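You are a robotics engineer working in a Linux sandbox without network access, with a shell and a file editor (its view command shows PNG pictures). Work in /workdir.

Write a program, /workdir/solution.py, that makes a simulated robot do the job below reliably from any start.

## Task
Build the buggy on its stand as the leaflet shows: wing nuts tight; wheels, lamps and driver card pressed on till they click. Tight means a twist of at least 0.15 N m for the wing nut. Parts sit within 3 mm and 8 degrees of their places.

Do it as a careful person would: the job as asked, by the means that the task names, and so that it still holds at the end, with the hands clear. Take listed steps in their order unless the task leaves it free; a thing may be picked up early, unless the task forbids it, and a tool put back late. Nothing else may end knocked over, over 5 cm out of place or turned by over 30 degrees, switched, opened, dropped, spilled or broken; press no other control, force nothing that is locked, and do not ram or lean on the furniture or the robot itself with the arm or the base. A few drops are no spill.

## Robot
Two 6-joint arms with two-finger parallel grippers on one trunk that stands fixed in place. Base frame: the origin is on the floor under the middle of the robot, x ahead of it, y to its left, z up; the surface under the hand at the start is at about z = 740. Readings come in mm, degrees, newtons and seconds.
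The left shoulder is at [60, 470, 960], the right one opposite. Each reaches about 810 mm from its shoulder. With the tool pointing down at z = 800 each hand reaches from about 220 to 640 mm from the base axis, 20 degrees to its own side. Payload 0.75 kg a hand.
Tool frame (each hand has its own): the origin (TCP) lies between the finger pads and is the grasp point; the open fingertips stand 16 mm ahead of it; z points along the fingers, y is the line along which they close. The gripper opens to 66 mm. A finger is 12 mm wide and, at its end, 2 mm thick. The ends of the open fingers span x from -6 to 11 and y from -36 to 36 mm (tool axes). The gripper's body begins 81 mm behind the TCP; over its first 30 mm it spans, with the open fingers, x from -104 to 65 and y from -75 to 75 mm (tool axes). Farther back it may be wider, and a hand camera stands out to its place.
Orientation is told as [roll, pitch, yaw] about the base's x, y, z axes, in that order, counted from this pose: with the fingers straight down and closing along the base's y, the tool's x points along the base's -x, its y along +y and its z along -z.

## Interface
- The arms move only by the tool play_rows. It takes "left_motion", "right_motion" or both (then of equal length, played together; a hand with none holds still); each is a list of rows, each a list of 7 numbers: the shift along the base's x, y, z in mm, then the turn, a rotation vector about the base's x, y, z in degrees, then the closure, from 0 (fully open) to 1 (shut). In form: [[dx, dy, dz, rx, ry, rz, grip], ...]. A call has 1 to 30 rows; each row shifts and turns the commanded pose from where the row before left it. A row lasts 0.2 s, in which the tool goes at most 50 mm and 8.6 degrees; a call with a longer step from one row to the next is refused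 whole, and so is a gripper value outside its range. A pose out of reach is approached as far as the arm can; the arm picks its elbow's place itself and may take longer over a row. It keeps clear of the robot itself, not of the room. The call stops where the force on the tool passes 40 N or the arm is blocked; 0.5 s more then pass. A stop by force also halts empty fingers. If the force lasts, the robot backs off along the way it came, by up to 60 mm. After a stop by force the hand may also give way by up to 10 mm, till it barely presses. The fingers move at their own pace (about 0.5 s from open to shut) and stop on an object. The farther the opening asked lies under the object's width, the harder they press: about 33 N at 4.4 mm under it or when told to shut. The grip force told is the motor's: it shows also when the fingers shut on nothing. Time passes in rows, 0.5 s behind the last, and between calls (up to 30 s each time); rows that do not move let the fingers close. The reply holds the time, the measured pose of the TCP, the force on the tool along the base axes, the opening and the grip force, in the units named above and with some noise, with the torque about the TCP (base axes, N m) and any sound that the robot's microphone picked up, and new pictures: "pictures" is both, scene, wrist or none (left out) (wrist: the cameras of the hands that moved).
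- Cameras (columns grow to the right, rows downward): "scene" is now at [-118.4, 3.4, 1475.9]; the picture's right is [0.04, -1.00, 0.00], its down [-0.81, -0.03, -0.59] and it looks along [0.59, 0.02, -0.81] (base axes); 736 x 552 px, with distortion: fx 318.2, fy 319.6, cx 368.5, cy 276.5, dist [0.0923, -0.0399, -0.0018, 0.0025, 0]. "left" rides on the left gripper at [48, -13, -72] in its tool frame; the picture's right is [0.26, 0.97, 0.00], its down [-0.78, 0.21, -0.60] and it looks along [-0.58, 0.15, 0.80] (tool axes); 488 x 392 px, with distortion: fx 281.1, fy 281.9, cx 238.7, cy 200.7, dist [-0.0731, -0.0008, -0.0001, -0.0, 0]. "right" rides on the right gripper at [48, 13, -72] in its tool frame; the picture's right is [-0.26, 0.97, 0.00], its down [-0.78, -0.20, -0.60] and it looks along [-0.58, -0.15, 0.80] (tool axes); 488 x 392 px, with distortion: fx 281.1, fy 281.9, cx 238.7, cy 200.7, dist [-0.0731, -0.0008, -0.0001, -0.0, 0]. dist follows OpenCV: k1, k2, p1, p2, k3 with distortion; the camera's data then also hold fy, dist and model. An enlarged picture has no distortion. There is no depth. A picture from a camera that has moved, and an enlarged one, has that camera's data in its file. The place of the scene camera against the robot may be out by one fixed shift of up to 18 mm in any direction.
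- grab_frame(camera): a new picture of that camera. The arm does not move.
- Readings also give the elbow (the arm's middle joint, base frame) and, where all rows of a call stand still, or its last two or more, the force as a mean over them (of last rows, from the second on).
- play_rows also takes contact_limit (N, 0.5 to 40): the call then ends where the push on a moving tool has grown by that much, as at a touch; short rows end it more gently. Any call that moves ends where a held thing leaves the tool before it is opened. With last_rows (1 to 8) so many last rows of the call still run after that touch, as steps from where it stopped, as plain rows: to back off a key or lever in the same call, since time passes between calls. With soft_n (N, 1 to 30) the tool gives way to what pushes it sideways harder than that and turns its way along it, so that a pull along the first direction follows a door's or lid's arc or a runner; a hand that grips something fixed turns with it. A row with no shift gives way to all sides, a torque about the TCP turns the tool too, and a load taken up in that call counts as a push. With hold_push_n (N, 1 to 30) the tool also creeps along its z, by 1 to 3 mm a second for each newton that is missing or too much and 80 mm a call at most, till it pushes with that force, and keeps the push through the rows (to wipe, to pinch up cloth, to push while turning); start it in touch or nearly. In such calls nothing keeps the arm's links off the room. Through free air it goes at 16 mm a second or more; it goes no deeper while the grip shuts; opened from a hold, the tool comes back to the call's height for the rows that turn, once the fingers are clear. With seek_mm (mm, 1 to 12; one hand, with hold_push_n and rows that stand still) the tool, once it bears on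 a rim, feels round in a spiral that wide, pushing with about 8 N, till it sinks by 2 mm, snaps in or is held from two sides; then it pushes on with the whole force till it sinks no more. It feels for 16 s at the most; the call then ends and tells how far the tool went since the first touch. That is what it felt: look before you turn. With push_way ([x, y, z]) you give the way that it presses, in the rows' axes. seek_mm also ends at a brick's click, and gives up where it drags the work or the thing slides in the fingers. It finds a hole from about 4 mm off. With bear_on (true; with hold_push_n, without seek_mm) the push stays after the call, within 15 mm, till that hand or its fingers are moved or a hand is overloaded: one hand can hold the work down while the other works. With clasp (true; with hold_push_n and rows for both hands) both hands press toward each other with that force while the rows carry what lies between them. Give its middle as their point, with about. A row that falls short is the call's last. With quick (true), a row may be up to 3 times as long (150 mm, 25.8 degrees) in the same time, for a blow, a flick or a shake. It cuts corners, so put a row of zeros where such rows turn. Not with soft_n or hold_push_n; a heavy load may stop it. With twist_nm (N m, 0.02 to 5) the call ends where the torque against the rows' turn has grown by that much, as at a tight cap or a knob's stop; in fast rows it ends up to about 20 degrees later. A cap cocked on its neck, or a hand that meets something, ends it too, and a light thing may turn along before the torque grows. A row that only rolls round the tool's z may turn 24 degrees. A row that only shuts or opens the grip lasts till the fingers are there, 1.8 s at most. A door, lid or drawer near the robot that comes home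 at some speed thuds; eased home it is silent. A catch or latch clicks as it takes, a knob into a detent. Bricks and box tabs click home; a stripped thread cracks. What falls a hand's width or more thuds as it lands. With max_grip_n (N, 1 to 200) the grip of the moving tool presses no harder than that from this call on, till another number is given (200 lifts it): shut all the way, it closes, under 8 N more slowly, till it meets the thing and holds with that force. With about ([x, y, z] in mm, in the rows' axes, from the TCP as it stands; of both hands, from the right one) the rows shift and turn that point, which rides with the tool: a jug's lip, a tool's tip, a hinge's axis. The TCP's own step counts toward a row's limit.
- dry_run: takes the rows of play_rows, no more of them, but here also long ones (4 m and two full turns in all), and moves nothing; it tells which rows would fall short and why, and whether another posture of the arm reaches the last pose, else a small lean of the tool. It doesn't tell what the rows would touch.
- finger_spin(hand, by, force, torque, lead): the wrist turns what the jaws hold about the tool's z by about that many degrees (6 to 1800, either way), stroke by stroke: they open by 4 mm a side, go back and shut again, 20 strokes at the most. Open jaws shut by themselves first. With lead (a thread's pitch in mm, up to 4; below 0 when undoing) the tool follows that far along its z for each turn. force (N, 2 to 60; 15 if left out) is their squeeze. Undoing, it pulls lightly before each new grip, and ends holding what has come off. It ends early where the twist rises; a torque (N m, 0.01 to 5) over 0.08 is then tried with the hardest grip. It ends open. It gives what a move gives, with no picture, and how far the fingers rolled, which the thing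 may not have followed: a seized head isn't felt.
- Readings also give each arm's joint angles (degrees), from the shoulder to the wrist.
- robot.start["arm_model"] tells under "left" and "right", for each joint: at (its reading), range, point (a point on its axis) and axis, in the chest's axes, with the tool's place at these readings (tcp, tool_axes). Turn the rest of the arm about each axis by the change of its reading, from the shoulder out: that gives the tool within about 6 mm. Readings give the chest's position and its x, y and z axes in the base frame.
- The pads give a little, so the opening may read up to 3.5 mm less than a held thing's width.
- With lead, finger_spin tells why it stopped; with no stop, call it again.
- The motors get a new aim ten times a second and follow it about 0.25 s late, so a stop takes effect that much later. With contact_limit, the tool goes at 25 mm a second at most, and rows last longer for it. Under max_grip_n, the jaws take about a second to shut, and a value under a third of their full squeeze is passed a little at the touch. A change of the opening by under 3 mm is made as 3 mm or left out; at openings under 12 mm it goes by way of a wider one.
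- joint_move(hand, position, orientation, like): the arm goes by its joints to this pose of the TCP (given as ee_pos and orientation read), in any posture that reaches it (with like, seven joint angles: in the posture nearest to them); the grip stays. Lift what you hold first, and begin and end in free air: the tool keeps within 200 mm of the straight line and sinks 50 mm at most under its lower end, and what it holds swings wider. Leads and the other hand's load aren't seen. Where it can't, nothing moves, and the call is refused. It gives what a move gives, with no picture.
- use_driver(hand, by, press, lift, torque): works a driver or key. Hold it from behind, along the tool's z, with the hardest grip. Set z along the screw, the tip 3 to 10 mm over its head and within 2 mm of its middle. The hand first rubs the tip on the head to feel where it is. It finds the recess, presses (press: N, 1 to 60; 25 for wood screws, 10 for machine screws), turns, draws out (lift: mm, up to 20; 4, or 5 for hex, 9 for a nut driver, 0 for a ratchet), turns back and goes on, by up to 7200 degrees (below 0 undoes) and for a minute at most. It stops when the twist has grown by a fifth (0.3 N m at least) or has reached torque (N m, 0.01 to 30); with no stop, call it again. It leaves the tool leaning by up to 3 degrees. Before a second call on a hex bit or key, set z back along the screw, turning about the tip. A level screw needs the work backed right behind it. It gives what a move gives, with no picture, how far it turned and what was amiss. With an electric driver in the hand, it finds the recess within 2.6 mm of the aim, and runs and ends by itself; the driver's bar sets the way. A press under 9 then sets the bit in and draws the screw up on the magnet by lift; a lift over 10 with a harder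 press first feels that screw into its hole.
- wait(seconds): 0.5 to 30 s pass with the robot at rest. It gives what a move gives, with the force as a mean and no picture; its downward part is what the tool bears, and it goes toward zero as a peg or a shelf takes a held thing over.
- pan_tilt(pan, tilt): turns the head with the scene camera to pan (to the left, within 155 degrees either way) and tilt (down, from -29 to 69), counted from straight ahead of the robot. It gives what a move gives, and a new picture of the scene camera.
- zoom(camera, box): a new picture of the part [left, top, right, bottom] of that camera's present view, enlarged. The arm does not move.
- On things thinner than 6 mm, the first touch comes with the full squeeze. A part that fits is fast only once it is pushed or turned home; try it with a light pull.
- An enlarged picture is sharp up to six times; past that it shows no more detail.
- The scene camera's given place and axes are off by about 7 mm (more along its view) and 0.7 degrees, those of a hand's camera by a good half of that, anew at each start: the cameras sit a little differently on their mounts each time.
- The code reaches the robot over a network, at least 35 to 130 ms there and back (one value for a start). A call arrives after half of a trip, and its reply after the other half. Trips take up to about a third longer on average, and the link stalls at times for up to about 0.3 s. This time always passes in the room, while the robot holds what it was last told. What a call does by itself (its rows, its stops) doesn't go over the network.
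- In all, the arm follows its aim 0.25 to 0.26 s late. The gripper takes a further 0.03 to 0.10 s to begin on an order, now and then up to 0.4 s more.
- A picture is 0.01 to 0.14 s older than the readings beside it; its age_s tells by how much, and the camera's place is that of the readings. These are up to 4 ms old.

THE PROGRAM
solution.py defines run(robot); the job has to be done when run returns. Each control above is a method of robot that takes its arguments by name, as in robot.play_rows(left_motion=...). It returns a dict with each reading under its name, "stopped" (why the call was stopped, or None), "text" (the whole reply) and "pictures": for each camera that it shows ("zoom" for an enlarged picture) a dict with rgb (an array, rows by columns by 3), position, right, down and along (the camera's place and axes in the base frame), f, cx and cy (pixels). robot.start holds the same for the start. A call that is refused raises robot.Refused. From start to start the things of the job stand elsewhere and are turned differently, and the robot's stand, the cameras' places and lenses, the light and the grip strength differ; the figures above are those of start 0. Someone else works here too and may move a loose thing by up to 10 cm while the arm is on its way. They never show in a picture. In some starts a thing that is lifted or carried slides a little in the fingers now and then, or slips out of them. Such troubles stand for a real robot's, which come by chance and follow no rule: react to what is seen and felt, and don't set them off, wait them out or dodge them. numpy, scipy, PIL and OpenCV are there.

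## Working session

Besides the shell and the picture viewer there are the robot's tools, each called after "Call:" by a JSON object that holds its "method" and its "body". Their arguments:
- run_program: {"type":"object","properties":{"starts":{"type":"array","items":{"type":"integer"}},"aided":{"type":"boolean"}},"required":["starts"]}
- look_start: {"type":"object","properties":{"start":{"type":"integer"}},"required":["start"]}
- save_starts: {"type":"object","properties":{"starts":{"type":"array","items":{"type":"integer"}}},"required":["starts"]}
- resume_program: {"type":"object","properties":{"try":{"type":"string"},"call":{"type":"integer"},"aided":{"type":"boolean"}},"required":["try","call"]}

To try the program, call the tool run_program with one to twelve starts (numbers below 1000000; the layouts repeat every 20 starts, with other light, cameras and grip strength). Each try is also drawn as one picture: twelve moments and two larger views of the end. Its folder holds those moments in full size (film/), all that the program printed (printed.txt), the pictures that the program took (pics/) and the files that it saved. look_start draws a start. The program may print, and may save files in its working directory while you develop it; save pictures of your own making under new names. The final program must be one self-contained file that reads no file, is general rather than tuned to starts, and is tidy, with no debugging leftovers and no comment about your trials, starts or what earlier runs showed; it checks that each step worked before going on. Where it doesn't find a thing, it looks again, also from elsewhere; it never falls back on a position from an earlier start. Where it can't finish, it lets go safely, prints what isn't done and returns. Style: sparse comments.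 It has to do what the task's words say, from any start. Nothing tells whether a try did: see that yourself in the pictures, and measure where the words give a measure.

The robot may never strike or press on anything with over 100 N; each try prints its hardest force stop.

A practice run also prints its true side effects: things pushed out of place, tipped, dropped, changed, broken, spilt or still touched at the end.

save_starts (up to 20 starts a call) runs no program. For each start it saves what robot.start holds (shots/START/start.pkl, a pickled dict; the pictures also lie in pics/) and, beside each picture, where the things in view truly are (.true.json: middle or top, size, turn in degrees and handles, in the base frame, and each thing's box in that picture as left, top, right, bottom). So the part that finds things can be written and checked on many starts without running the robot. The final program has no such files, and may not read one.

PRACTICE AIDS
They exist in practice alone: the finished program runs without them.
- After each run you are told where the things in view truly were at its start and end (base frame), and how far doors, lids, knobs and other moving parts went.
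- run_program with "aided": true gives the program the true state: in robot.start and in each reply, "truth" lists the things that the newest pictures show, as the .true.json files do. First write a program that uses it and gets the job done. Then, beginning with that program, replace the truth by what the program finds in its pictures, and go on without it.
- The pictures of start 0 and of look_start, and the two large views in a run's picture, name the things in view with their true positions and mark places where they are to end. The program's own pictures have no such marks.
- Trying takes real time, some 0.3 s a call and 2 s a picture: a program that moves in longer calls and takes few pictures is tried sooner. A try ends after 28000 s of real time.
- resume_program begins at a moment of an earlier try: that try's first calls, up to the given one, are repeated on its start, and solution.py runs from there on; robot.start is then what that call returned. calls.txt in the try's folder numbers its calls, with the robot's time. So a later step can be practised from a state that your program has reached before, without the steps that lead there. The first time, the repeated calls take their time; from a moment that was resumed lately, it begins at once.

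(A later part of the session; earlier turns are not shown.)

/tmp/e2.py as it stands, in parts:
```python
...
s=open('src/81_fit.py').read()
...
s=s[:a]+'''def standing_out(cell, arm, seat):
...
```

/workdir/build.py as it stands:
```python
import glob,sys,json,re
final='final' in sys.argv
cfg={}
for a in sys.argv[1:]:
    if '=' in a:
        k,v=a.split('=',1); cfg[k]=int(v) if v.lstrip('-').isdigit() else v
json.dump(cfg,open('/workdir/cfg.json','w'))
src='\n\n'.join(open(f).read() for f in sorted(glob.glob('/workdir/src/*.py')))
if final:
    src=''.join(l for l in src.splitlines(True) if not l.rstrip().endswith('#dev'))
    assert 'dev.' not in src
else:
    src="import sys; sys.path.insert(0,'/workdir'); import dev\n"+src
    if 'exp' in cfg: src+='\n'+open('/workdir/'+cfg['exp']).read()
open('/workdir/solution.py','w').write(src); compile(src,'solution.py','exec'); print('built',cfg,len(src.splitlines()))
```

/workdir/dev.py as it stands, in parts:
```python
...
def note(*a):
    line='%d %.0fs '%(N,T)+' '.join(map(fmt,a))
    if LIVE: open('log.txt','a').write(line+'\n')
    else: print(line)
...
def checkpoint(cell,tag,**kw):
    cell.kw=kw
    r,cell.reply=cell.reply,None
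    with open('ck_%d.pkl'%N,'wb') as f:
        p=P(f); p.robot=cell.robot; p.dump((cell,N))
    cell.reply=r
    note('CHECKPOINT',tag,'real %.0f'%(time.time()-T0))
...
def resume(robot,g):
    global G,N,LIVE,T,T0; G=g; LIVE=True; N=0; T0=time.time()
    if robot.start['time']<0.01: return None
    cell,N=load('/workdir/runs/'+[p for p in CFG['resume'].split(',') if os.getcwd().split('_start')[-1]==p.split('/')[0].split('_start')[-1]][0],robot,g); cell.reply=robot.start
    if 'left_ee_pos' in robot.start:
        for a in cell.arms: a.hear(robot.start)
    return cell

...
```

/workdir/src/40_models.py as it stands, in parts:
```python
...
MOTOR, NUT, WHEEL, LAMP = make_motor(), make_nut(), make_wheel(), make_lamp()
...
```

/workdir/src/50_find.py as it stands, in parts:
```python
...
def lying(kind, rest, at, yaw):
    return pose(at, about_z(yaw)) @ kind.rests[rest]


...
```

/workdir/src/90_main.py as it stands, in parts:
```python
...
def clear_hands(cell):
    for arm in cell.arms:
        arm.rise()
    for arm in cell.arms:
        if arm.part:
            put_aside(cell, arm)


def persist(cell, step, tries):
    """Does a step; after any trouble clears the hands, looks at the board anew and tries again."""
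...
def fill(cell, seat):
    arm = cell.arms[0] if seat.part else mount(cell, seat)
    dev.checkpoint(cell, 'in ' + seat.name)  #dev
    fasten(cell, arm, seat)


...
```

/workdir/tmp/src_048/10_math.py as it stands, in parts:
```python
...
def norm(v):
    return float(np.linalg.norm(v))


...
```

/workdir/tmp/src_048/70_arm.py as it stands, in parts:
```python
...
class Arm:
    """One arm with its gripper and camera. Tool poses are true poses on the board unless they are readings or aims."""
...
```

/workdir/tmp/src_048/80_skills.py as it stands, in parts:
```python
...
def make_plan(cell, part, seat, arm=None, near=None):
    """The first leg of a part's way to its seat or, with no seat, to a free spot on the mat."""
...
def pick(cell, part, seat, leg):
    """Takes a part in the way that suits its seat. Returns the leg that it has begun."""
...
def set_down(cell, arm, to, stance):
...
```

```bash
cd /workdir; cat src/60_plan.py; sed -n 60,118p src/40_models.py; sed -n 150,191p src/40_models.py; ls runs | tail -30
```

```text
# ---------------------------------------------------------------- planning

# What stands round the board: the leaflet, the cloth and the wall; and the robot's own trunk, in the base frame.
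ROOM = Shape([box(200, 400, -290, 290, TABLE_Z, 320, WHITE), box(130, 400, -650, -450, TABLE_Z, 50, TEAL),
              box(-400, 500, 670, 800, TABLE_Z, 800, WHITE)])
TRUNK = Shape([box(-300, 180, -650, 650, 700, 835, DARK)] + [rod((60, 470 * s), 85, 835, 1000, DARK) for s in BOTH])
REGRASP = 5.0
# The share of the usual margins that is still asked for once a part is in the hand.
HELD = 0.3


class Grasps:
    """All the ways to pinch a kind of part: tool poses in the part's frame, widths and costs."""
    made = {}

    def __init__(self, kind):
        poses, widths, costs = [], [], []
        for point, axis, width, past in kind.pinches:
            first = unit(np.cross(axis, X if abs(axis[2]) > 0.9 else Z))
            for y in (axis, -axis):
                for R in turns(axis, 7.5):
                    R = np.array([np.cross(y, R @ first), y, R @ first]).T
                    G = pose(point - R @ (TIP - Z * past), R)
                    if hand_room(G, width + 1, [(kind.shape, np.eye(4))], HELD) > 0:
                        aside = norm(point - kind.shape.solids[0].centre) / kind.shape.radius
                        poses.append(G)
                        widths.append(width)
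                        end_on = 0 if kind.axis is None else (R[:, 2] @ kind.axis) ** 2 + 4 * (axis @ kind.axis) ** 2
                        flimsy = 1.5 * (3 - past) if kind is MAST else 4.0 * (np.abs(axis).max() < 0.99)
                        if kind is CARD and axis is Y:
                            flimsy = 1.2 * max(0, 4.5 - past * abs(R[0, 2]) - 5 * abs(R[0, 0])) ** 2
                        costs.append(2 * aside ** 2 + end_on + flimsy)
        self.G, self.width, self.cost = np.array(poses), np.array(widths), np.array(costs)

    @classmethod
    def of(cls, kind):
        if kind not in cls.made:
            cls.made[kind] = cls(kind)
        return cls.made[kind]


def strain(arm, T, spare=1.0):
    """How awkward these tool poses are for an arm: infinite where it cannot take them with so much to spare."""
    q, d = inverse(arm.side, arm.board @ T)
    sight = -(T[..., 2, :3] @ unit(TIP - LENS))
    cost = (np.maximum(d - 545, 0) / 24) ** 2 + (np.maximum(0.8 - sight, 0) / 0.2) ** 2 + 1.5 * (1 + T[..., 2, 2])
    cost += (np.maximum(25 - q[..., 4], 0) / 8) ** 2 + (np.maximum(abs(q[..., 5]) - 110, 0) / 50) ** 2
    possible = within(q, d, np.multiply.outer(spare, vec(6, 2.5, 4, 20, 6, 17)), 603 - 6 * spare)
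    return np.where(possible & (sight > 0.1), cost, np.inf)


def lowest(T, opening, spare):
    """The level of the hand's lowest corner, less its slack, for many poses."""
    parts = [(PALM.points, 0)] + [(FINGERS[s].points, s * T[:, 2, 1] * opening / 2) for s in BOTH]
    return T[:, 2, 3] + np.min([(T[:, 2, :3] @ P.T - np.outer(spare, hand_slack(P))).min(1) + aside for P, aside in parts], 0)


def cramp(room):
    """The cost of having only so much room."""
    return 0.35 * np.maximum(4 - room, 0) ** 1.5 + 2 * np.maximum(1.6 - room, 0)


class Stance:
    """A tool pose at a part, with the opening and the way by which the empty fingers come or go."""

    def __init__(self, T, opening, back, room):
        self.T, self.opening, self.back, self.cost = T, opening, back, cramp(room)
        self.room = room  #dev


def stance(arm, T, width, own, things, way=None, travel=8.0, spare=1.0):
    """The roomiest stance at tool pose T, or None. The part, held, moves `travel` against `way` from there."""
    def room(U, opening, against):
        return hand_room(U, opening, against, spare)

    carried = shifted(T, -travel * (-Z if way is None else way))
    least = min(room(T, width + 5, things), room(carried, width + 1, things))
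    if least < 0.7 * spare or not np.isfinite(strain(arm, carried, spare)):
        return None
    backs = [Z, unit(Z - T[:3, 2]), -T[:3, 2]]
    if any(apply(U, shape.points)[:, 2].max() > apply(T, TIP)[2] + 35 for shape, U in own):
        backs.reverse()
    for opening in (min(width + 16, WIDE), min(width + 10, WIDE), width + 5):
        if opening > width + 5 and room(T, opening, things) < least - 0.7:
            continue
        for back in backs:
            if all(room(shifted(T, back * d), opening, things * (d > 0) + own) > spare for d in (0, 7, 16, 30, 55)):
                return Stance(T, opening, back, least)
    return None


class Leg:
    """One carry: the arm takes the part as at `take` and leaves it at the pose `to` as at `leave`."""

    def __init__(self, arm, width, take, leave, to, last, cost):
        self.arm, self.width, self.take, self.leave, self.to, self.last, self.cost = arm, width, take, leave, to, last, cost


def free_spots(kind, things, near=None):
    """Poses in which a part can be set down on the mat; with `near`, only at a few roomy spots near that point."""
    spots = [vec(x, y, 0) for x, ys in ((-133, (0, 60, 130, 210, 300)), (-60, (95, 180, 280, 370)), (20, (110, 190, 270)))
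             for y in {s * y for y in ys for s in BOTH}]
    if near is not None:
        others = [apply(T, shape.centre) for shape, T in things if shape.radius < 60]
        spots = sorted(spots, key=lambda at: norm(at - near) + 10 * max([0] + [80 - norm(at - p) for p in others]))[:5]
    found = []
    for rest, R in enumerate(kind.rests[:kind.steady]):
        upright = [S for S in kind.twins if R[2, :3] @ S[:3, :3] @ R[2, :3] > 0.99]
        outline = apply(R, kind.outline)
        outline = outline[outline[:, 2] < outline[:, 2].min() + 12] * (1, 1, 0) + Z * 6
        for at in spots:
            for yaw in np.arange(0, 360 / len(upright), 15):
                P = apply(pose(at, about_z(yaw)), outline)
                if (np.abs(P[:, :2]) < MAT - 3).all() and clearance(P, things) > 5.9:
                    found.append(lying(kind, rest, at, yaw))
    return np.array(found).reshape(-1, 4, 4)


class Planner:
    """Finds the easiest way to bring a part from `start` to one of the goals, by regrasps if need be.

    An entry is one grasp by one arm at one place. Node 0 is the start, node 1 the goals, the others are spots on the mat.
    With `held`, a grasp and its width, the part is in the first arm's hand.
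    """
    SKEWS = [(0, 0)] + [(tilt, twist) for tilt in (0, 8, -8, 16, -16) for twist in (0, 12, -12, 24, -24) if tilt or twist]

    def __init__(self, kind, arms, things, held=None, shun=lambda arm, T, node: 0, spare=1.0):
        self.kind, self.arms, self.things, self.held, self.shun = kind, arms, things, held, shun
        table = Grasps.of(kind)
        self.G, self.width, self.extra, self.spare = table.G, table.width, table.cost, np.full(len(table.G), spare)
        if held:
            self.G, self.width = np.r_[self.G, [held[0]]], np.r_[self.width, held[1]]
            self.extra, self.spare = np.r_[self.extra, 0], np.r_[self.spare, HELD]
        self.places, self.rows, self.seen = [], [], {}

    def grasps(self, k, skew):
        """A hand may come askew to a light part, which turns as the fingers shut."""
        tilt, twist = self.SKEWS[skew]
        G = self.G[k] @ motion(vec(0, 0, 0, tilt, 0, twist), TIP)
        G[..., :3, 3] -= G[..., :3, 2] * self.width[k][..., None] / 2 * abs(tilt) * RAD
        return G

    def add(self, poses, nodes, floor, skew=0):
        twins, count = self.kind.twins, len(self.G)
        poses, nodes = np.repeat(poses, len(twins), 0) @ np.tile(twins, (len(poses), 1, 1)), np.repeat(nodes, len(twins))
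        levels, group = np.unique(poses[:, 2].round(3), axis=0, return_inverse=True)
        G, (tilt, twist) = self.grasps(np.arange(count), skew), self.SKEWS[skew]
        keys = np.einsum('kji,kj->ki', G[:, :3, :3], self.kind.keys.mean(0) - G[:, :3, 3]) - LENS
        blind = keys @ GAZE < 0.87 * np.linalg.norm(keys, axis=1)
        for j in range(len(levels)):
            i = np.nonzero(group.ravel() == j)[0]
            room = lowest(poses[i[0]] @ G, self.width + 5, self.spare) - floor
            k = np.nonzero(room > 0.7 * self.spare)[0]
            for a, arm in enumerate(self.arms):
                cost = strain(arm, poses[i, None] @ G[k], self.spare[k]) + self.extra[k] / 2
                cost += (skew > 0) + (tilt / 8) ** 2 + 0.7 * (twist / 12) ** 2
                seated = 1.5 * (1 + G[k, :3, 2] @ poses[i[0], 2, :3]) + np.where(blind[k] & self.seating, np.inf, 0)
                seated += 3.5 * arm.pulls(self.entry[0])
                cost += np.select([nodes[i, None] > 1, nodes[i, None] > 0], [REGRASP / 2, seated])
                ii, kk = np.nonzero(np.isfinite(cost) & ~(bool(self.held and a) & (k == count - 1)))
                self.rows.append(np.c_[len(self.places) + i[ii], nodes[i[ii]], a * count + k[kk], cost[ii, kk], ii * 0 + skew,
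                                       cramp(room[k[kk]])])
        self.places.extend(poses)

    def check(self, row):
        place, node, (a, k) = self.places[int(row[0])], int(row[1]), divmod(int(row[2]), len(self.G))
        T = place @ self.grasps(k, int(row[4]))
        key = (a, node, self.spare[k], *T[:3].round(1).ravel())
        if key not in self.seen:
            entry = self.entry if node == 1 else (None, 8)
            self.seen[key] = stance(self.arms[a], T, self.width[k], [(self.kind.shape, place)], self.things, *entry, self.spare[k])
        return self.seen[key]

    def solve(self, best):
        """The first leg of the best chain of entries, unless `best` is better. Stances are checked as they come up."""
        E = np.concatenate(self.rows)
        node, key, cost = E[:, 1].astype(int), E[:, 2].astype(int), E[:, 3] + E[:, 5]
        checked = (node == 0) & bool(self.held)
        for turn in range(400):
            # The longer the search, the less is hoped of what has not been checked.
            path = cheapest(node, key, cost + 0.01 * turn * ~checked)
            todo, total = [i for i in path if not checked[i]], cost[path].sum()
            if not path or best and total >= best.cost:
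                break
            if not todo:
                a, k = divmod(key[path[0]], len(self.G))
                leg = Leg(self.arms[a], self.width[k], None if self.held else self.check(E[path[0]]), self.check(E[path[1]]),
                          self.places[int(E[path[1], 0])], len(path) == 2, total)
                leg.skew = inv(self.G[k]) @ self.grasps(k, int(E[path[0], 4]))
                leg.info = [(self.arms[key[i] // len(self.G)].name[0], round(cost[i], 1), E[i]) for i in path], self.places, self.G  #dev
                return leg
            alike = [np.nonzero((node == node[i]) & ~checked & (abs(cost - cost[i]) < 1e-6 + 0.02 * turn))[0][:24]
                     for i in todo if node[i] <= self.seating]
            for i in np.unique(np.concatenate(alike + [todo])):
                s, checked[i] = self.check(E[i]), True
                cost[i] = np.inf if s is None else E[i, 3] + s.cost + self.shun(self.arms[key[i] // len(self.G)], s.T, node[i])
        return best

    def plan(self, start, goals, way=-Z, travel=0.0):
        self.entry, self.seating = (way, travel + 3), travel > 0
        floor = 0 if (abs(apply(start, self.kind.shape.centre)[:2]) < MAT - 25).all() else TABLE_Z
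        self.add(np.array(goals), np.ones(len(goals)), 0)
        if self.held:
            self.rows.append(np.array([[0, 0, len(self.G) - 1, 0, 0, 0]]))
        else:
            self.add(start[None], np.zeros(1), floor)
        best = self.solve(None)
        if best is None or best.cost > REGRASP + 3:
            spots = free_spots(self.kind, self.things)
            self.add(spots, np.arange(len(spots)) + 2, 0)
            best = self.solve(best)
        if not self.held and (best is None or best.take.cost + float(strain(best.arm, best.take.T)) > 5):
            for skew in range(1, len(self.SKEWS)):
                self.add(start[None], np.zeros(1), floor, skew)
            best = self.solve(best)
        return best


def cheapest(node, key, cost):
    """The cheapest chain of entries from node 0 to node 1; entries with the same key are joined by a carry."""
    value = np.full(max(node.max(initial=0), 1) + 1, np.inf)
    value[1] = 0
    for _ in range(3 if len(value) > 2 else 1):
        onward = np.full(key.max(initial=0) + 1, np.inf)
        landing = np.where(node > 0, cost + value[node], np.inf)
        np.minimum.at(onward, key, landing)
        leaving = cost + onward[key]
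        value[:] = np.inf
        np.minimum.at(value, node, leaving)
        value[1] = 0
    path, at = [], 0
    while at != 1 and np.isfinite(value[0]) and len(path) < 6:
        i = np.where(node == at, leaving, np.inf).argmin()
        j = np.where(key == key[i], landing, np.inf).argmin()
        path, at = path + [i, j], node[j]
    return path

def turns(axis, step, span=360):
    return [rot(axis * a) for a in np.arange(0, span, step)]


class Kind:
    """A type of part.

    rests: the ways it lies on a flat, of which the first `steady` are fit to set it down in.
    pinches: (point, closing axis, width, how far the fingertips pass the point).
    twins: turns that leave it the same.
    keys: the points that have to line up with its seat.
    """

    def __init__(self, name, solids, rests, steady, pinches, twins=(np.eye(3),), axis=None, keys=((0, 0, 0),), **looks):
        self.name, self.steady, self.pinches, self.axis = name, steady, pinches, axis
        self.shape = Shape(solids, **looks)
        self.twins, self.keys = np.array([pose(R=R) for R in twins]), vec(*keys)
        self.outline = skin(box(*np.c_[self.shape.lo, self.shape.hi].ravel(), DARK), 6)
        self.rests = [pose(-(R @ solids[0].centre) * (1, 1, 0) - Z * (self.shape.points @ R[2]).min(), R) for R in rests]

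    def turn(self, A, B):
        """The least angle between two poses of such a part."""
        trace = np.einsum('ij,nji->n', A[:3, :3].T @ B[:3, :3], self.twins[:, :3, :3]).max()
        return math.degrees(math.acos(np.clip((trace - 1) / 2, -1, 1)))


def make_motor():
    t = np.linspace(-1, 1, 5) * math.asin(0.77)
    can = [(10 * s * math.sin(a), 10 * s * math.cos(a)) for s in BOTH for a in t]
    solids = [rounded(-10.9, 26, 9.35, -11.2, 11.2, 1.2, YELLOW), box(42.7, 46.1, -8.3, 8.3, -10.2, 10.2, WHITE, trust=0.4),
              prism(can, 26, 45, (138, 152, 162), 'x', curved=True, trust=0.4),
              prism(can, 45, 50.2, (150, 154, 156), 'x', curved=True, trust=0.4),
              rod((0, 0), 4.5, 50.2, 52.4, (150, 154, 156), 'x', sides=12, trust=0.3),
              rod((0, 0), 4.2, 9.35, 14.5, (180, 135, 20), 'y', sides=16),
              lathe((0, 0), [(2.7, 14.5), (2.7, 22), (2, 23.2)], (195, 190, 190), 'y', sides=12)]
    pinches = [((x, 0, z), Y, 18.7, 0) for x, h in ((13, 2), (20, 2), (21, 5.5), (-6, 6.5)) for z in (-h, h)]
    pinches += [((35.5, 0, 0), Y, 15.4, 1), ((18, 0, 0), Z, 22.4, 2), ((22, 3, 0), Z, 22.4, 0), ((35.5, 0, 0), Z, 20, 2)]
    return Kind('motor', solids, [np.eye(3), rot(X * 180), rot(X * 90), rot(Y * -90), rot(X * -55), rot(X * -125)], 3, pinches,
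                keys=[(-10, 0, 0), (46, 0, 0)])


def make_plank(name, hx, hy, hz, holes, colour):
    solids = [block(0, 0, hx, hy, -hz, hz, colour)] + [rod((0, y), r, -hz - 0.02, hz + 0.02, HOLE, sides=16) for y, r in holes]
    pinches = [((0, y, 0), X, 2 * hx, 1.5) for y in (0, 8, -8, 20, -20, 32, -32)] + [((0, 0, 0), Z, 2 * hz, 1.5)]
    pinches += [((0, y, 0), unit(vec(hx, 0, z)), 2 * math.hypot(hx, hz), 2.5) for y in (0, hy - 7, 7 - hy) for z in (-hz, hz)]
    return Kind(name, solids, [np.eye(3), rot(Y * 90), rot(Y * 34)], 2, pinches,
                [np.eye(3), rot(X * 180), rot(Y * 180), rot(Z * 180)], keys=[(0, y, 0) for y, _ in holes[-2:]])


def make_nut():
    wing = [(5, 1.2), (7, 1.2), (14, 7.2), (14, 15), (10.2, 16), (4.2, 7.2)]
    solids = [rod((0, 0), 5.8, 0, 7.2, STEEL, sides=16), rod((0, 0), 2.8, -0.02, 7.22, STEEL, sides=16)]
    solids += [prism([(s * x, z) for x, z in wing], -1.2, 1.2, STEEL, 'y') for s in BOTH]
    rests = [np.eye(3), rot(X * 90), rot(X * 113), rot(Y * 130.6)]
    pinches = [((0, 0, 10.5), X, 28, 0.7), ((0, 0, 4.5), Y, 11.2, 0.5)]
    return Kind('wing nut', solids, rests, 2, pinches, turns(Z, 180), shiny=True, spikes=[(s * 12, 0, 14, 1.5) for s in BOTH])




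def make_mast():
    solids = [rod((0, 0), 4, 0, 104.5, (135, 122, 92), sides=16), rod((0, 0), 4.05, 82, 102, PINK, sides=16, trust=0.4),
              box(4, 30, -0.5, 0.5, 82, 102, PINK)]
    pinches = [((0, 0, z), R @ X, 8, 3) for z in (36, 66) for R in turns(Z, 15, 180)]
    pinches += [((0, 0, z), X, 8, past) for z in (50, 66) for past in (1.5, 0.3, -1)]
    spikes = [(0, 0, z, 4) for z in range(4, 104, 4)] + [(x, 0, z, 0.5) for x in (12, 21, 30) for z in (82, 92, 102)]
    return Kind('flag mast', solids, [rot(X * 90), rot(X * -90), np.eye(3)], 2, pinches, spikes=spikes)


MOTOR, NUT, WHEEL, LAMP = make_motor(), make_nut(), make_wheel(), make_lamp()
CARD, BATTERY, MAST = make_card(), make_battery(), make_mast()
BAR = make_plank('clamp bar', 8, 42, 3, [(0, 3), (13.55, 2.65), (-13.55, 2.65)], TEAL)
BUMPER = make_plank('bumper', 9, 46, 6, [(30, 3.15), (-30, 3.15)], GREY)


class Seat:
    """Where a part belongs on the chassis: it enters along `way` and goes in by `travel`.

    room: its sideways play. ledge: how deep it may still be caught. drop: how far it may be left to fall.
    """

    def __init__(self, name, kind, at, travel, R=None, way=-Z, click=False, drop=0.0, room=0.5, ledge=0.0):
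        self.name, self.kind, self.T, self.travel, self.way, self.click = name, kind, pose(at, R), travel, way, click
        self.drop, self.room, self.ledge = drop, room, ledge
        self.part, self.fast = None, False


def make_seats():
    """The seats in the leaflet's order."""
    ends, sides = {1: 'rear', -1: 'front'}, {1: 'left', -1: 'right'}
    corners = [(a, b, f'{ends[a]} {sides[b]}') for a in BOTH for b in BOTH]
    seats = [Seat(f'{name} motor', MOTOR, (a * 62.6, b * 33.2, 11.2), 5.6, np.diag([-a, b, -a * b]), room=1.2) for a, b, name in corners]
    seats += [Seat(f'{ends[a]} clamp bar', BAR, (a * 55.5, 0, 25.4), 16.6) for a in BOTH]
    seats += [Seat(f'{ends[a]} wing nut', NUT, (a * 55.5, 0, 28.4), 10.6, drop=6) for a in BOTH]
    seats += [Seat(f'{name} wheel', WHEEL, (a * 62.6, b * 56.8, 11.2), 8.5, np.diag([b, b, 1]), -b * Y, True)
              for a, b, name in corners]
    seats.append(Seat('bumper', BUMPER, (-94.7, 0, 6), 18.5, drop=8))
    seats += [Seat(f'{sides[b]} lamp', LAMP, (-94.7, b * 30, 12), 6.5, click=True) for b in BOTH]
    return seats + [Seat('driver card', CARD, (-18.15, 0, 0), 7.7, click=True, ledge=1.7),
                    Seat('battery', BATTERY, (15.1, 0, 0), 9.85), Seat('flag mast', MAST, (91.9, 0, 0), 15)]
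038_start51
038_start78
039_start43
039_start44
039_start45
039_start48
040_start11
040_start26
040_start40
040_start43
041_start45
042_start48
043_start45
044_start48
045_start50
045_start52
045_start54
045_start63
046_start55
046_start56
046_start70
046_start83
047_start47
047_start57
047_start59
047_start98
048_start101
048_start109
048_start112
048_start113
```

```bash
cd /workdir; grep -n "CHECKPOINT" runs/047_start57/log.txt | sed -n 12,30p; grep -n "def lying" -A8 src/*.py; cat t99.py; sed -n 1,20p src/83_board.py; ls *.py | grep -i "^x\|^dev"; cat x_cal.py | head -30
```

```text
257:169 228s CHECKPOINT entered real 399
258:171 231s CHECKPOINT in front clamp bar real 403
305:215 282s CHECKPOINT entered real 480
306:217 284s CHECKPOINT in rear wing nut real 484
462:372 571s CHECKPOINT entered real 931
463:374 574s CHECKPOINT in front wing nut real 933
596:494 820s CHECKPOINT entered real 1373
608:518 846s CHECKPOINT in rear left wheel real 1464
656:546 880s CHECKPOINT entered real 1512
666:565 901s CHECKPOINT in rear right wheel real 1565
710:589 926s CHECKPOINT entered real 1606
721:611 949s CHECKPOINT in front left wheel real 1668
766:633 974s CHECKPOINT entered real 1700
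782:661 1002s CHECKPOINT in front right wheel real 1787
846:716 1069s CHECKPOINT entered real 1907
847:718 1072s CHECKPOINT in bumper real 1910
922:783 1172s CHECKPOINT entered real 2029
928:790 1179s CHECKPOINT in left lamp real 2044
997:842 1270s CHECKPOINT entered real 2166
src/50_find.py:47:def lying(kind, rest, at, yaw):
src/50_find.py-48-    return pose(at, about_z(yaw)) @ kind.rests[rest]
src/50_find.py-49-
src/50_find.py-50-
src/50_find.py-51-def settle(kind, T, things):
src/50_find.py-52-    """The pose in which a part let go near T comes to lie on the things, and whether it lies on one level."""
src/50_find.py-53-    centre = apply(T, kind.shape.solids[0].centre)
src/50_find.py-54-    rest = max(kind.rests, key=lambda R: R[2, :3] @ T[2, :3])
src/50_find.py-55-    up = T[:3, :3] @ rest[2, :3]
from lib import *
import time
steady=int(sys.argv[1]); WHEEL.steady=steady
run=sys.argv[2]
L=[l for l in open('/workdir/runs/'+run+'/log.txt') if 'CHECKPOINT in' in l and 'wheel' in l]
for l in L:
    cell=ck(run+'/ck_%s.pkl'%l.split()[0])
    seat=[s for s in cell.seats if s.name in l][0]; part=seat.part; seat.part=part.seat=None
    # the other wheels are left out, so that this one has to be used
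    g=(ON_STAND@seat.T)[:3,3]; out=[]
    for rest in (0,2):
        part.T=lying(WHEEL,rest,vec(g[0]+2,np.sign(g[1])*84,0),10)
        t=time.time(); leg=make_plan(cell,part,seat)
        out.append('NONE' if leg is None else '%s %.1f %s up%.1f lean %.0f'%(''.join(i[0] for i in leg.info[0][::2]),leg.cost,leg.to[:2,3].round(),leg.to[2,1],angle(leg.take.T[:3,2],-Z))); out.append('%.0fs'%(time.time()-t))
    print(run,cell.bearings.board()[:2,3].round(),seat.name,out,flush=True)
# ---------------------------------------------------------------- the board

def handhold(cell, shift):
    """The arm and the stance with which to pinch the post in front of the stand, and carry it by that shift."""
    things, found = cell.obstacles(), []
    for arm in cell.arms:
        for lean in range(22, 62, 4):
            for roll in (0, 180):
                R = about_y(-lean) @ DOWN @ about_z(roll)
                T = pose(vec(-86.2 - 5 * math.cos(lean * RAD), 0, 9) - R @ TIP, R)
                hold, end = stance(arm, T, 40, [], things, spare=HELD), shifted(T, shift)
                if hold and all(hand_room(U, 56, things[-1:], 0, 20) > 12 for U in (end, shifted(T, -X * 20))):
                    hold.back = unit(Z * 0.7 - X)
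                    cost = hold.cost + float(strain(arm, T, HELD) + strain(arm, end, HELD)) + ((lean - 40) / 15) ** 2
                    found += [(cost, arm, hold)] * bool(np.isfinite(cost))
    if not found:
        raise Trouble('there is no way to take hold of the stand')
    return min(found, key=lambda f: f[0])[1:]


dev.py
dev0.py
dev1.py
dev2.py
x_cal.py
def run(robot):
    dev.resume(robot,globals())
    cell=Cell(robot); cell.survey()
    for arm in cell.arms: arm.calibrate(robot.start)
```

```bash
cd /workdir; cat > x_flip.py <<'EOF'
def run(robot):
    import traceback
    g = globals()
    cell = dev.resume(robot, g)
    seat = [s for s in cell.seats if s.name == 'rear right wheel'][0]
    goal = (cell.chassis @ seat.T)[:3, 3]
    part = min(cell.loose(WHEEL), key=lambda p: norm(p.centre - goal))
    real = free_spots
    def flipped(kind, things, near=None):
        if near is None: return real(kind, things)
        spots = [T[:3, 3] * (1, 1, 0) for T in real(kind, things, goal) if T[2, 1] < -0.9 or T[2, 1] > 0.9]
        return np.array([lying(WHEEL, 2, at, 0) for at in spots[:3]])
    g['free_spots'] = flipped
    try:
        for _ in range(3):
            leg = make_plan(cell, part, None)
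            begun = pick(cell, part, None, leg)
            leg = make_plan(cell, part, None, begun.arm)
            dev.note('FLIP leg', leg.last, leg.to[:3, 3], leg.to[2, :3])
            set_down(cell, begun.arm, leg.to, leg.leave)
            dev.note('FLIP now', part.T[:3, 3], part.T[2, :3])
            if leg.last: break
    except Exception:
        dev.note('BUG', traceback.format_exc()[-900:]); clear_hands(cell)
    g['free_spots'] = real
    dev.checkpoint(cell, 'flipped')
    loose = cell.loose
    cell.loose = lambda kind: [part] if kind is WHEEL and part in cell.parts and not part.seat else loose(kind)
    push, count = Arm.push, [0]
    level = press_level
    def weak(cell, arm, way, room):
        count[0] += 1
        if count[0] == 1:
            def half(self, force, at):
                return push(self, force * (0.15 if self is arm else 1), at)
            Arm.push = half
        try: level(cell, arm, way, room)
        finally: Arm.push = push
        dev.note('PRESSED', count[0], cell.clicks)
    g['press_level'] = weak
    dev.checkpoint = lambda *a, **k: None
    def step():
        try: fill(cell, seat)
        except Trouble: raise
        except Exception:
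            dev.note('BUG', traceback.format_exc()[-900:]); raise
    print(persist(cell, step, 3), seat.fast)
EOF
python build.py exp=x_flip.py resume=047_start57/ck_518.pkl
```

```text
built {'exp': 'x_flip.py', 'resume': '047_start57/ck_518.pkl'} 2816
```

Call:
{"method": "resume_program", "body": {"try": "047_start57", "call": 518}}

```text
start 57: the program ran to its end; ended at 993 s after 126 calls; force stops 0; side effects: none; picture: runs/049_start57/film.png
truly, at the start (base frame, mm): yellow drive motor middle [355.0, 282.0, 760.0], turned 0.0 degrees; yellow drive motor middle [484.0, 282.0, 760.0], turned -180.0 degrees; yellow drive motor middle [356.0, -182.0, 760.0], turned 0.0 degrees; yellow drive motor middle [485.0, -182.0, 760.0], turned -180.0 degrees; teal clamp bar middle [407.0, 390.0, 760.0], turned -90.0 degrees; teal clamp bar middle [459.0, 390.0, 760.0], turned -90.0 degrees; grey bumper middle [556.0, 407.0, 755.0], turned 67.0 degrees; block battery middle [410.0, -257.0, 773.0], turned 131.0 degrees; flag mast middle [530.0, -303.0, 801.0], turned -90.0 degrees; red wheel middle [313.0, 184.0, 775.0], turned 0.0 degrees; red wheel middle [403.0, 184.0, 775.0], turned -180.0 degrees; red wheel middle [314.0, -84.0, 775.0], turned 0.0 degrees; red wheel middle [404.0, -84.0, 775.0], turned -180.0 degrees; wing nut middle [421.0, 308.0, 755.0], turned -91.0 degrees; amber lamp middle [288.0, 40.0, 756.0], turned -20.0 degrees; wing nut middle [495.0, 372.0, 755.0], turned 63.0 degrees
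truly, at the end (base frame, mm): yellow drive motor middle [393.0, 89.0, 781.0], turned 0.0 degrees; yellow drive motor middle [477.0, 89.0, 781.0], turned -180.0 degrees; yellow drive motor middle [393.0, 10.0, 781.0], turned 0.0 degrees; yellow drive motor middle [477.0, 10.0, 781.0], turned -179.0 degrees; teal clamp bar middle [380.0, 48.0, 795.0], turned 89.0 degrees; teal clamp bar middle [490.0, 51.0, 795.0], turned -91.0 degrees; grey bumper middle [556.0, 407.0, 755.0], turned 67.0 degrees; block battery middle [410.0, -257.0, 773.0], turned 131.0 degrees; flag mast middle [530.0, -303.0, 801.0], turned -90.0 degrees; red wheel middle [314.0, 184.0, 775.0], turned 0.0 degrees; red wheel middle [497.0, 106.0, 781.0], turned -180.0 degrees; red wheel middle [314.0, -84.0, 775.0], turned 0.0 degrees; red wheel middle [498.0, -6.0, 781.0], turned -179.0 degrees; wing nut middle [490.0, 50.0, 806.0], turned -87.0 degrees; amber lamp middle [289.0, 39.0, 756.0], turned -20.0 degrees; wing nut middle [380.0, 49.0, 806.0], turned 7.0 degrees
True True
```

```bash
cd /workdir; grep -v " look \| chassis \|key \| part wheel" runs/049_start57/log.txt | cut -c1-190 | head -150
```

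```text
518 0s leg wheel right 8.89 True lean 45.90 open 66.00 [0.0 0.0 1.0]
525 860s pinch off [0.1 -0.3 -0.0 0.0 -0.0 -0.1]
526 862s width 50.80 52
528 864s load [-0.0 -0.2 -0.1 -0.2 -0.2 0.1] 0.68 190.59 0.24
528 864s load [-0.0 -0.2 -0.1 -0.2 -0.2 0.3] 0.68 190.40 0.25
528 864s FLIP leg True [-133.0 -210.0 9.2] [-0.0 1.0 0.1]
531 872s load [0.0 0.1 -0.1 0.1 -0.5 0.1] 0.80 197.93 0.21
535 877s FLIP now [-131.2 -211.7 9.6] [-0.0 1.0 0.0]
535 877s CHECKPOINT flipped real 51
535 877s leg wheel right 7.34 True lean 42.32 open 66.00 [0.0 0.0 1.0]
545 893s pinch off [0.6 0.7 1.2 0.3 -0.2 0.1]
546 895s width 50.80 52
548 896s load [-0.8 -0.2 0.5 0.4 -1.5 -0.2] 0.73 107.14 1.06
551 905s load [0.2 -0.0 -0.2 0.0 0.3 -0.4] 0.72 103.85 0.32
551 905s    seen aside [4.5 0.0 18.2] h [8.3] turn [0.5 -0.0 -0.1] F [-3.1 -1.5 2.5]
552 907s    glide aside [-2.9 0.0 1.7] h [3.2] turn [-0.3 0.0 0.3] F [-10.0 -7.9 3.3]
553 907s load [0.2 0.0 -0.3 0.1 0.1 -0.4] 0.59 102.05 0.43
553 907s load [0.3 0.1 -0.4 -0.6 0.1 -1.1] 0.55 105.29 0.64
553 907s    seen aside [-3.4 0.0 1.7] h [3.1] turn [-0.4 0.0 0.6] F [-10.0 -7.9 3.3]
554 908s    creep aside [0.4 0.0 -0.0] h [0.8] turn [-0.4 -0.1 0.5] F [-11.3 -6.9 4.3]
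555 909s    stroke aside [1.6 0.0 -0.3] h [-0.0] turn [-0.5 -0.0 0.6] F [-13.5 -10.2 6.3]
556 910s    glide aside [0.7 0.0 -1.5] h [6.6] turn [-0.2 0.4 -0.4] F [-6.9 -5.0 3.5]
557 911s    creep aside [-1.8 0.0 0.9] h [0.8] turn [0.0 0.2 -0.1] F [-7.6 -5.9 1.6]
558 912s    stroke aside [2.7 0.0 2.9] h [-1.5] turn [0.1 -0.1 -0.3] F [-11.7 -8.9 3.2]
559 912s load [0.2 -0.1 -0.3 0.1 0.1 -0.4] 0.57 102.59 0.41
559 912s load [0.3 0.0 -0.4 -0.7 0.2 -1.3] 0.55 106.31 0.64
559 912s    seen aside [1.6 0.0 3.2] h [0.2] turn [0.1 0.0 -1.5] F [-11.7 -8.9 3.2]
560 913s    glide aside [0.0 0.0 3.8] h [4.3] turn [-0.0 -0.1 0.1] F [-9.8 -7.1 2.9]
561 914s    creep aside [-1.2 0.0 -0.4] h [0.4] turn [-0.1 -0.1 0.3] F [-9.9 -7.3 3.1]
562 915s    stroke aside [0.2 0.0 0.2] h [-3.9] turn [-0.0 -0.1 0.2] F [-11.5 -8.1 4.5]
563 915s load [0.2 -0.1 -0.3 0.4 0.0 -0.3] 0.58 108.47 0.38
563 915s load [0.2 -0.0 -0.3 -0.5 0.0 -1.2] 0.57 106.44 0.52
563 915s    seen aside [-0.2 0.0 0.2] h [-3.6] turn [-0.1 0.0 -0.0] F [-11.5 -8.1 4.5]
565 916s load [0.1 -0.0 -0.2 0.5 0.0 -0.2] 0.56 104.77 0.33
565 916s load [0.2 0.0 -0.3 -0.4 0.1 -1.1] 0.54 105.67 0.47
565 916s    seen aside [-0.1 0.0 -0.3] h [-7.1] turn [-0.2 0.0 -0.3] F [-12.9 -11.4 5.1]
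565 916s ENTERED rear right wheel 2
565 916s thumb left 0.00 [83.2 215.0 0.0] lean 0.00
572 925s thumb off [0.0 0.3 0.9 0.1 -0.2 0.1]
574 926s push 3 down 0.00 hold 17.60 gone [0.4 -0.4 -0.3] rise -0.44 F [-6.7 -7.3 5.5] [4.4 -1.3 18.9] [0.2 0.6 0.9]
576 928s push 6 down 0.00 hold 22.00 gone [0.4 -0.5 -0.2] rise -0.44 F [-4.9 -6.5 4.0] [1.0 0.6 25.4] [0.3 0.7 0.8]
578 930s push 9 down 0.00 hold 22.00 gone [0.3 -0.4 -0.3] rise -0.53 F [-13.5 -12.6 6.0] [0.7 1.7 27.1] [0.3 0.7 0.8]
580 931s push 12 down 0.00 hold 22.00 gone [0.4 -0.3 -0.3] rise -0.54 F [-4.8 -8.0 5.3] [-1.3 5.5 25.9] [0.3 0.7 0.8]
582 933s push 15 down 0.00 hold 22.00 gone [0.4 -0.2 -0.3] rise -0.54 F [-3.8 -7.4 4.4] [-3.4 6.0 26.3] [0.4 0.7 0.8]
584 935s push 18 down 0.00 hold 22.00 gone [0.6 -0.2 -0.3] rise -0.53 F [-6.1 -9.4 5.3] [-6.3 9.7 24.0] [0.3 0.7 0.8]
586 936s push 21 down 0.00 hold 22.00 gone [0.2 0.0 -0.1] rise -0.47 F [-13.5 -14.0 5.9] [2.3 7.2 27.4] [0.4 0.7 0.7]
588 938s push 24 down 0.00 hold 22.00 gone [0.3 -0.0 -0.1] rise -0.49 F [-11.2 -15.2 5.9] [1.2 9.1 28.5] [0.4 0.7 0.7]
590 940s push 27 down 0.00 hold 21.60 gone [0.4 -0.0 -0.1] rise -0.50 F [-2.0 -8.3 4.2] [-2.4 10.1 26.9] [0.4 0.7 0.7]
592 941s push 30 down 0.00 hold 22.00 gone [0.4 0.1 -0.2] rise -0.57 F [-0.7 -8.2 4.8] [-2.7 10.8 26.7] [0.4 0.7 0.7]
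595 944s PRESSED 1 1
596 944s load [0.2 -0.0 -0.3 0.3 0.3 -0.3] 0.56 100.91 0.39
596 944s load [0.2 0.0 -0.3 -0.3 0.3 -1.1] 0.55 103.70 0.52
596 944s    seen aside [0.6 0.0 -0.2] h [-7.3] turn [-0.0 -0.0 -0.6] F [3.6 0.5 -0.1]
599 947s RISE -0.67 -1
600 947s PLACED rear right wheel [0.2 -1.4 -0.7 0.4 -0.8 0.2] out 1.52 0.59 137.70
600 947s PLACED rear right wheel [0.2 -1.4 -0.8 0.3 -2.5 0.2] out 1.50 0.59 133.28
600 947s PLACED rear right wheel [0.2 -1.4 -0.7 0.3 -1.8 0.2] out 1.51 0.59 134.60
611 962s pinch off [0.2 -1.1 -1.2 -0.3 0.1 -0.3]
612 963s width 50.50 52
612 963s thumb left 0.00 [84.0 215.0 0.0] lean 0.00
619 971s thumb off [2.9 -1.9 1.6 -0.3 -0.7 -0.2]
621 973s push 3 down 0.00 hold 22.00 gone [1.0 -0.5 1.3] rise 1.35 F [8.0 4.8 0.0] [3.4 -2.2 16.2] [2.4 -1.0 0.6]
623 975s push 6 down 2.85 hold 22.00 gone [1.1 -0.1 1.2] rise 1.28 F [6.6 1.4 -0.6] [3.1 -2.4 16.3] [2.4 -1.0 0.6]
625 976s push 9 down 5.49 hold 22.00 gone [1.1 -0.1 0.6] rise 0.70 F [7.2 -2.1 -0.5] [1.9 0.0 18.4] [2.4 -1.0 0.6]
627 978s push 12 down 6.39 hold 22.00 gone [0.9 0.1 0.4] rise 0.52 F [8.9 -3.8 0.3] [-1.1 3.0 15.4] [2.4 -0.9 0.6]
629 980s push 15 down 6.74 hold 22.00 gone [0.9 0.3 0.2] rise 0.34 F [6.2 -7.8 0.7] [-2.7 5.7 17.4] [2.4 -0.9 0.6]
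631 981s push 18 down 6.74 hold 22.00 gone [1.1 0.5 0.4] rise 0.36 F [3.4 -13.8 1.2] [0.1 5.8 19.2] [2.4 -0.8 0.5]
633 983s push 21 down 6.74 hold 22.00 gone [1.0 0.6 0.7] rise 0.65 F [-6.5 -23.7 2.6] [-0.2 7.8 19.3] [2.4 -0.8 0.5]
635 985s push 24 down 7.47 hold 22.00 gone [0.8 1.2 0.8] rise 0.76 F [-6.8 -25.3 3.9] [-3.2 10.0 20.4] [2.6 -0.7 0.5]
637 986s SOUND ['snap']
637 986s push 27 down 8.56 hold 22.00 gone [1.2 1.8 0.7] rise 0.58 F [-1.1 -20.4 4.6] [-2.9 9.9 20.0] [2.6 -0.7 0.4]
640 990s PRESSED 2 2
643 992s RISE -0.10 -1
644 992s PLACED rear right wheel [0.3 0.6 0.4 1.0 0.7 0.2] out -0.33 0.50 228.55
644 992s PLACED rear right wheel [0.3 0.6 0.4 1.0 0.1 0.2] out -0.33 0.50 227.00
644 992s PLACED rear right wheel [0.3 -7.3 -0.1 -0.6 -0.0 -1.1] out 7.67 0.07 185.11
```

```bash
cd /workdir; python build.py final; cp solution.py tmp/final_050.py; rm -rf tmp/src_050; cp -r src tmp/src_050; python -m pyflakes solution.py 2>/dev/null | head; grep -n "dev" solution.py | head
```

```text
built {} 2702
74:    """Square root of a pose covariance, from deviations along the axes of R."""
344:    """The best of many guesses z (in prior deviations) for edges that move by J (z - start)."""
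```

Call:
{"method": "run_program", "body": {"starts": [121,129,106,108]}}

```text
start 121: the program ran to its end; ended at 1476 s after 992 calls; force stops 0; side effects: none; picture: runs/050_start121/film.png
truly, at the start (base frame, mm): yellow drive motor middle [405.0, 282.0, 760.0], turned 0.0 degrees; yellow drive motor middle [535.0, 282.0, 760.0], turned 180.0 degrees; yellow drive motor middle [405.0, -182.0, 760.0], turned 0.0 degrees; yellow drive motor middle [535.0, -182.0, 760.0], turned -180.0 degrees; teal clamp bar middle [457.0, 390.0, 760.0], turned -90.0 degrees; teal clamp bar middle [509.0, 390.0, 760.0], turned -90.0 degrees; grey bumper middle [587.0, 430.0, 755.0], turned 60.0 degrees; block battery middle [523.0, -239.0, 773.0], turned -138.0 degrees; flag mast middle [580.0, -303.0, 801.0], turned -90.0 degrees; red wheel middle [363.0, 184.0, 775.0], turned 0.0 degrees; red wheel middle [453.0, 184.0, 775.0], turned -180.0 degrees; red wheel middle [363.0, -84.0, 775.0], turned 0.0 degrees; red wheel middle [453.0, -84.0, 775.0], turned 180.0 degrees; wing nut middle [418.0, 363.0, 755.0], turned 101.0 degrees; amber lamp middle [296.0, -242.0, 756.0], turned 127.0 degrees; wing nut middle [476.0, 305.0, 755.0], turned 109.0 degrees
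truly, at the end (base frame, mm): yellow drive motor middle [447.0, 93.0, 781.0], turned 1.0 degrees; yellow drive motor middle [530.0, 93.0, 781.0], turned -179.0 degrees; yellow drive motor middle [448.0, 14.0, 781.0], turned 1.0 degrees; yellow drive motor middle [531.0, 15.0, 781.0], turned -179.0 degrees; teal clamp bar middle [434.0, 52.0, 795.0], turned -90.0 degrees; teal clamp bar middle [544.0, 55.0, 795.0], turned -91.0 degrees; grey bumper middle [395.0, 53.0, 776.0], turned 91.0 degrees; block battery middle [504.0, 54.0, 794.0], turned -89.0 degrees; flag mast middle [595.0, 56.0, 822.0], turned 1.0 degrees; red wheel middle [427.0, 109.0, 781.0], turned 1.0 degrees; red wheel middle [551.0, 110.0, 781.0], turned -179.0 degrees; red wheel middle [428.0, -3.0, 781.0], turned 1.0 degrees; red wheel middle [552.0, -2.0, 781.0], turned -179.0 degrees; wing nut middle [434.0, 53.0, 806.0], turned 35.0 degrees; amber lamp middle [395.0, 23.0, 791.0], turned -167.0 degrees; wing nut middle [544.0, 54.0, 806.0], turned -95.0 degrees
the buggy is built

start 129: the program ran to its end; ended at 903 s after 528 calls; force stops 0; side effects: none; picture: runs/050_start129/film.png
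truly, at the start (base frame, mm): yellow drive motor middle [405.0, 232.0, 760.0], turned 0.0 degrees; yellow drive motor middle [535.0, 232.0, 760.0], turned 180.0 degrees; yellow drive motor middle [405.0, -232.0, 760.0], turned 0.0 degrees; yellow drive motor middle [535.0, -232.0, 760.0], turned -180.0 degrees; teal clamp bar middle [457.0, 340.0, 760.0], turned -90.0 degrees; teal clamp bar middle [509.0, 340.0, 760.0], turned -90.0 degrees; grey bumper middle [600.0, 404.0, 755.0], turned 14.0 degrees; block battery middle [396.0, -314.0, 773.0], turned -5.0 degrees; flag mast middle [580.0, -353.0, 801.0], turned -90.0 degrees; red wheel middle [363.0, 134.0, 775.0], turned 0.0 degrees; red wheel middle [453.0, 134.0, 775.0], turned -180.0 degrees; red wheel middle [363.0, -134.0, 775.0], turned 0.0 degrees; red wheel middle [453.0, -134.0, 775.0], turned 180.0 degrees; wing nut middle [402.0, 397.0, 755.0], turned -17.0 degrees; amber lamp middle [613.0, -380.0, 756.0], turned -115.0 degrees; wing nut middle [399.0, 350.0, 755.0], turned -139.0 degrees
truly, at the end (base frame, mm): yellow drive motor middle [296.0, 482.0, 767.0], turned 51.0 degrees; yellow drive motor middle [348.0, 546.0, 758.0], turned -129.0 degrees; yellow drive motor middle [403.0, 445.0, 765.0], turned 122.0 degrees; yellow drive motor middle [410.0, 496.0, 761.0], turned -129.0 degrees; teal clamp bar middle [336.0, 463.0, 769.0], turned -40.0 degrees; teal clamp bar middle [387.0, 532.0, 773.0], turned -41.0 degrees; grey bumper middle [573.0, 424.0, 755.0], turned 18.0 degrees; block battery middle [421.0, -306.0, 773.0], turned 0.0 degrees; flag mast middle [603.0, -331.0, 801.0], turned -87.0 degrees; red wheel middle [355.0, 139.0, 775.0], turned 4.0 degrees; red wheel middle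 [442.0, 145.0, 775.0], turned -176.0 degrees; red wheel middle [371.0, -129.0, 775.0], turned 4.0 degrees; red wheel middle [462.0, -121.0, 775.0], turned 180.0 degrees; wing nut middle [538.0, 15.0, 773.0], turned 1.0 degrees; amber lamp middle [645.0, -355.0, 756.0], turned -110.0 degrees; wing nut middle [388.0, 533.0, 784.0], turned -29.0 degrees
trouble: the rear wing nut is not seen on its stud
trouble: the rear wing nut is not in its seat
trouble: the wing nut is not where it was
trouble: the rear wing nut is not in its seat
trouble: there is no way to take the wing nut
trouble: the wing nut is not where it was
trouble: the wing nut is not where it was
trouble: the wing nut is not where it was
not done: rear wing nut, front wing nut, rear left wheel, rear right wheel, front left wheel, front right wheel, bumper, left lamp, right lamp, driver card, battery, flag mast

start 106: the program ran to its end; ended at 1679 s after 1155 calls; force stops 0; side effects: none; picture: runs/050_start106/film.png
truly, at the start (base frame, mm): yellow drive motor middle [505.0, 332.0, 760.0], turned 0.0 degrees; yellow drive motor middle [634.0, 332.0, 760.0], turned -180.0 degrees; yellow drive motor middle [506.0, -132.0, 760.0], turned 0.0 degrees; yellow drive motor middle [635.0, -132.0, 760.0], turned -180.0 degrees; teal clamp bar middle [557.0, 440.0, 760.0], turned -90.0 degrees; teal clamp bar middle [609.0, 440.0, 760.0], turned -90.0 degrees; grey bumper middle [739.0, 434.0, 754.0], turned 46.0 degrees; block battery middle [553.0, -174.0, 773.0], turned 176.0 degrees; flag mast middle [680.0, -253.0, 801.0], turned -90.0 degrees; red wheel middle [463.0, 234.0, 775.0], turned 0.0 degrees; red wheel middle [553.0, 234.0, 775.0], turned -180.0 degrees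; red wheel middle [463.0, -34.0, 775.0], turned 0.0 degrees; red wheel middle [553.0, -34.0, 775.0], turned -180.0 degrees; wing nut middle [459.0, 396.0, 755.0], turned 161.0 degrees; amber lamp middle [401.0, -196.0, 756.0], turned -180.0 degrees; wing nut middle [524.0, 374.0, 755.0], turned -9.0 degrees
truly, at the end (base frame, mm): yellow drive motor middle [540.0, 145.0, 781.0], turned 6.0 degrees; yellow drive motor middle [623.0, 153.0, 781.0], turned -174.0 degrees; yellow drive motor middle [547.0, 66.0, 781.0], turned 6.0 degrees; yellow drive motor middle [630.0, 74.0, 781.0], turned -174.0 degrees; teal clamp bar middle [530.0, 104.0, 795.0], turned 95.0 degrees; teal clamp bar middle [639.0, 116.0, 795.0], turned -86.0 degrees; grey bumper middle [491.0, 100.0, 776.0], turned 96.0 degrees; block battery middle [599.0, 111.0, 794.0], turned -84.0 degrees; flag mast middle [691.0, 119.0, 822.0], turned 5.0 degrees; red wheel middle [518.0, 159.0, 781.0], turned 6.0 degrees; red wheel middle [641.0, 172.0, 781.0], turned -174.0 degrees; red wheel middle [529.0, 48.0, 781.0], turned 6.0 degrees; red wheel middle [652.0, 60.0, 781.0], turned -174.0 degrees; wing nut middle [530.0, 104.0, 806.0], turned -23.0 degrees; amber lamp middle [488.0, 130.0, 791.0], turned -113.0 degrees; wing nut middle [639.0, 115.0, 806.0], turned -89.0 degrees
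trouble: the wing nut cannot be held as its seat demands
trouble: the wing nut cannot be held as its seat demands
the buggy is built

start 108: the program ran to its end; ended at 1631 s after 1102 calls; force stops 0; side effects: none; picture: runs/050_start108/film.png
truly, at the start (base frame, mm): yellow drive motor middle [455.0, 232.0, 760.0], turned 0.0 degrees; yellow drive motor middle [585.0, 232.0, 760.0], turned 180.0 degrees; yellow drive motor middle [455.0, -232.0, 760.0], turned 0.0 degrees; yellow drive motor middle [585.0, -232.0, 760.0], turned -180.0 degrees; teal clamp bar middle [507.0, 340.0, 760.0], turned -90.0 degrees; teal clamp bar middle [559.0, 340.0, 760.0], turned -90.0 degrees; grey bumper middle [359.0, 269.0, 755.0], turned -12.0 degrees; block battery middle [532.0, -303.0, 773.0], turned 60.0 degrees; flag mast middle [630.0, -353.0, 801.0], turned -90.0 degrees; red wheel middle [413.0, 134.0, 775.0], turned 0.0 degrees; red wheel middle [503.0, 134.0, 775.0], turned -180.0 degrees; red wheel middle [413.0, -134.0, 775.0], turned 0.0 degrees; red wheel middle [503.0, -134.0, 775.0], turned 180.0 degrees; wing nut middle [466.0, 367.0, 755.0], turned -76.0 degrees; amber lamp middle [386.0, -271.0, 756.0], turned -52.0 degrees; wing nut middle [426.0, 334.0, 755.0], turned 175.0 degrees
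truly, at the end (base frame, mm): yellow drive motor middle [488.0, 52.0, 781.0], turned 4.0 degrees; yellow drive motor middle [571.0, 57.0, 781.0], turned -176.0 degrees; yellow drive motor middle [493.0, -27.0, 781.0], turned 4.0 degrees; yellow drive motor middle [576.0, -22.0, 781.0], turned -176.0 degrees; teal clamp bar middle [477.0, 12.0, 795.0], turned -87.0 degrees; teal clamp bar middle [587.0, 19.0, 795.0], turned -88.0 degrees; grey bumper middle [437.0, 10.0, 776.0], turned -86.0 degrees; block battery middle [546.0, 16.0, 794.0], turned 94.0 degrees; flag mast middle [638.0, 21.0, 822.0], turned 3.0 degrees; red wheel middle [467.0, 67.0, 781.0], turned 4.0 degrees; red wheel middle [590.0, 75.0, 781.0], turned -176.0 degrees; red wheel middle [474.0, -45.0, 781.0], turned 4.0 degrees; red wheel middle [597.0, -37.0, 781.0], turned -176.0 degrees; wing nut middle [477.0, 12.0, 806.0], turned -134.0 degrees; amber lamp middle [436.0, 39.0, 791.0], turned -167.0 degrees; wing nut middle [587.0, 19.0, 806.0], turned -91.0 degrees
trouble: the wing nut cannot be held as its seat demands
trouble: the wing nut cannot be held as its seat demands
the buggy is built
```

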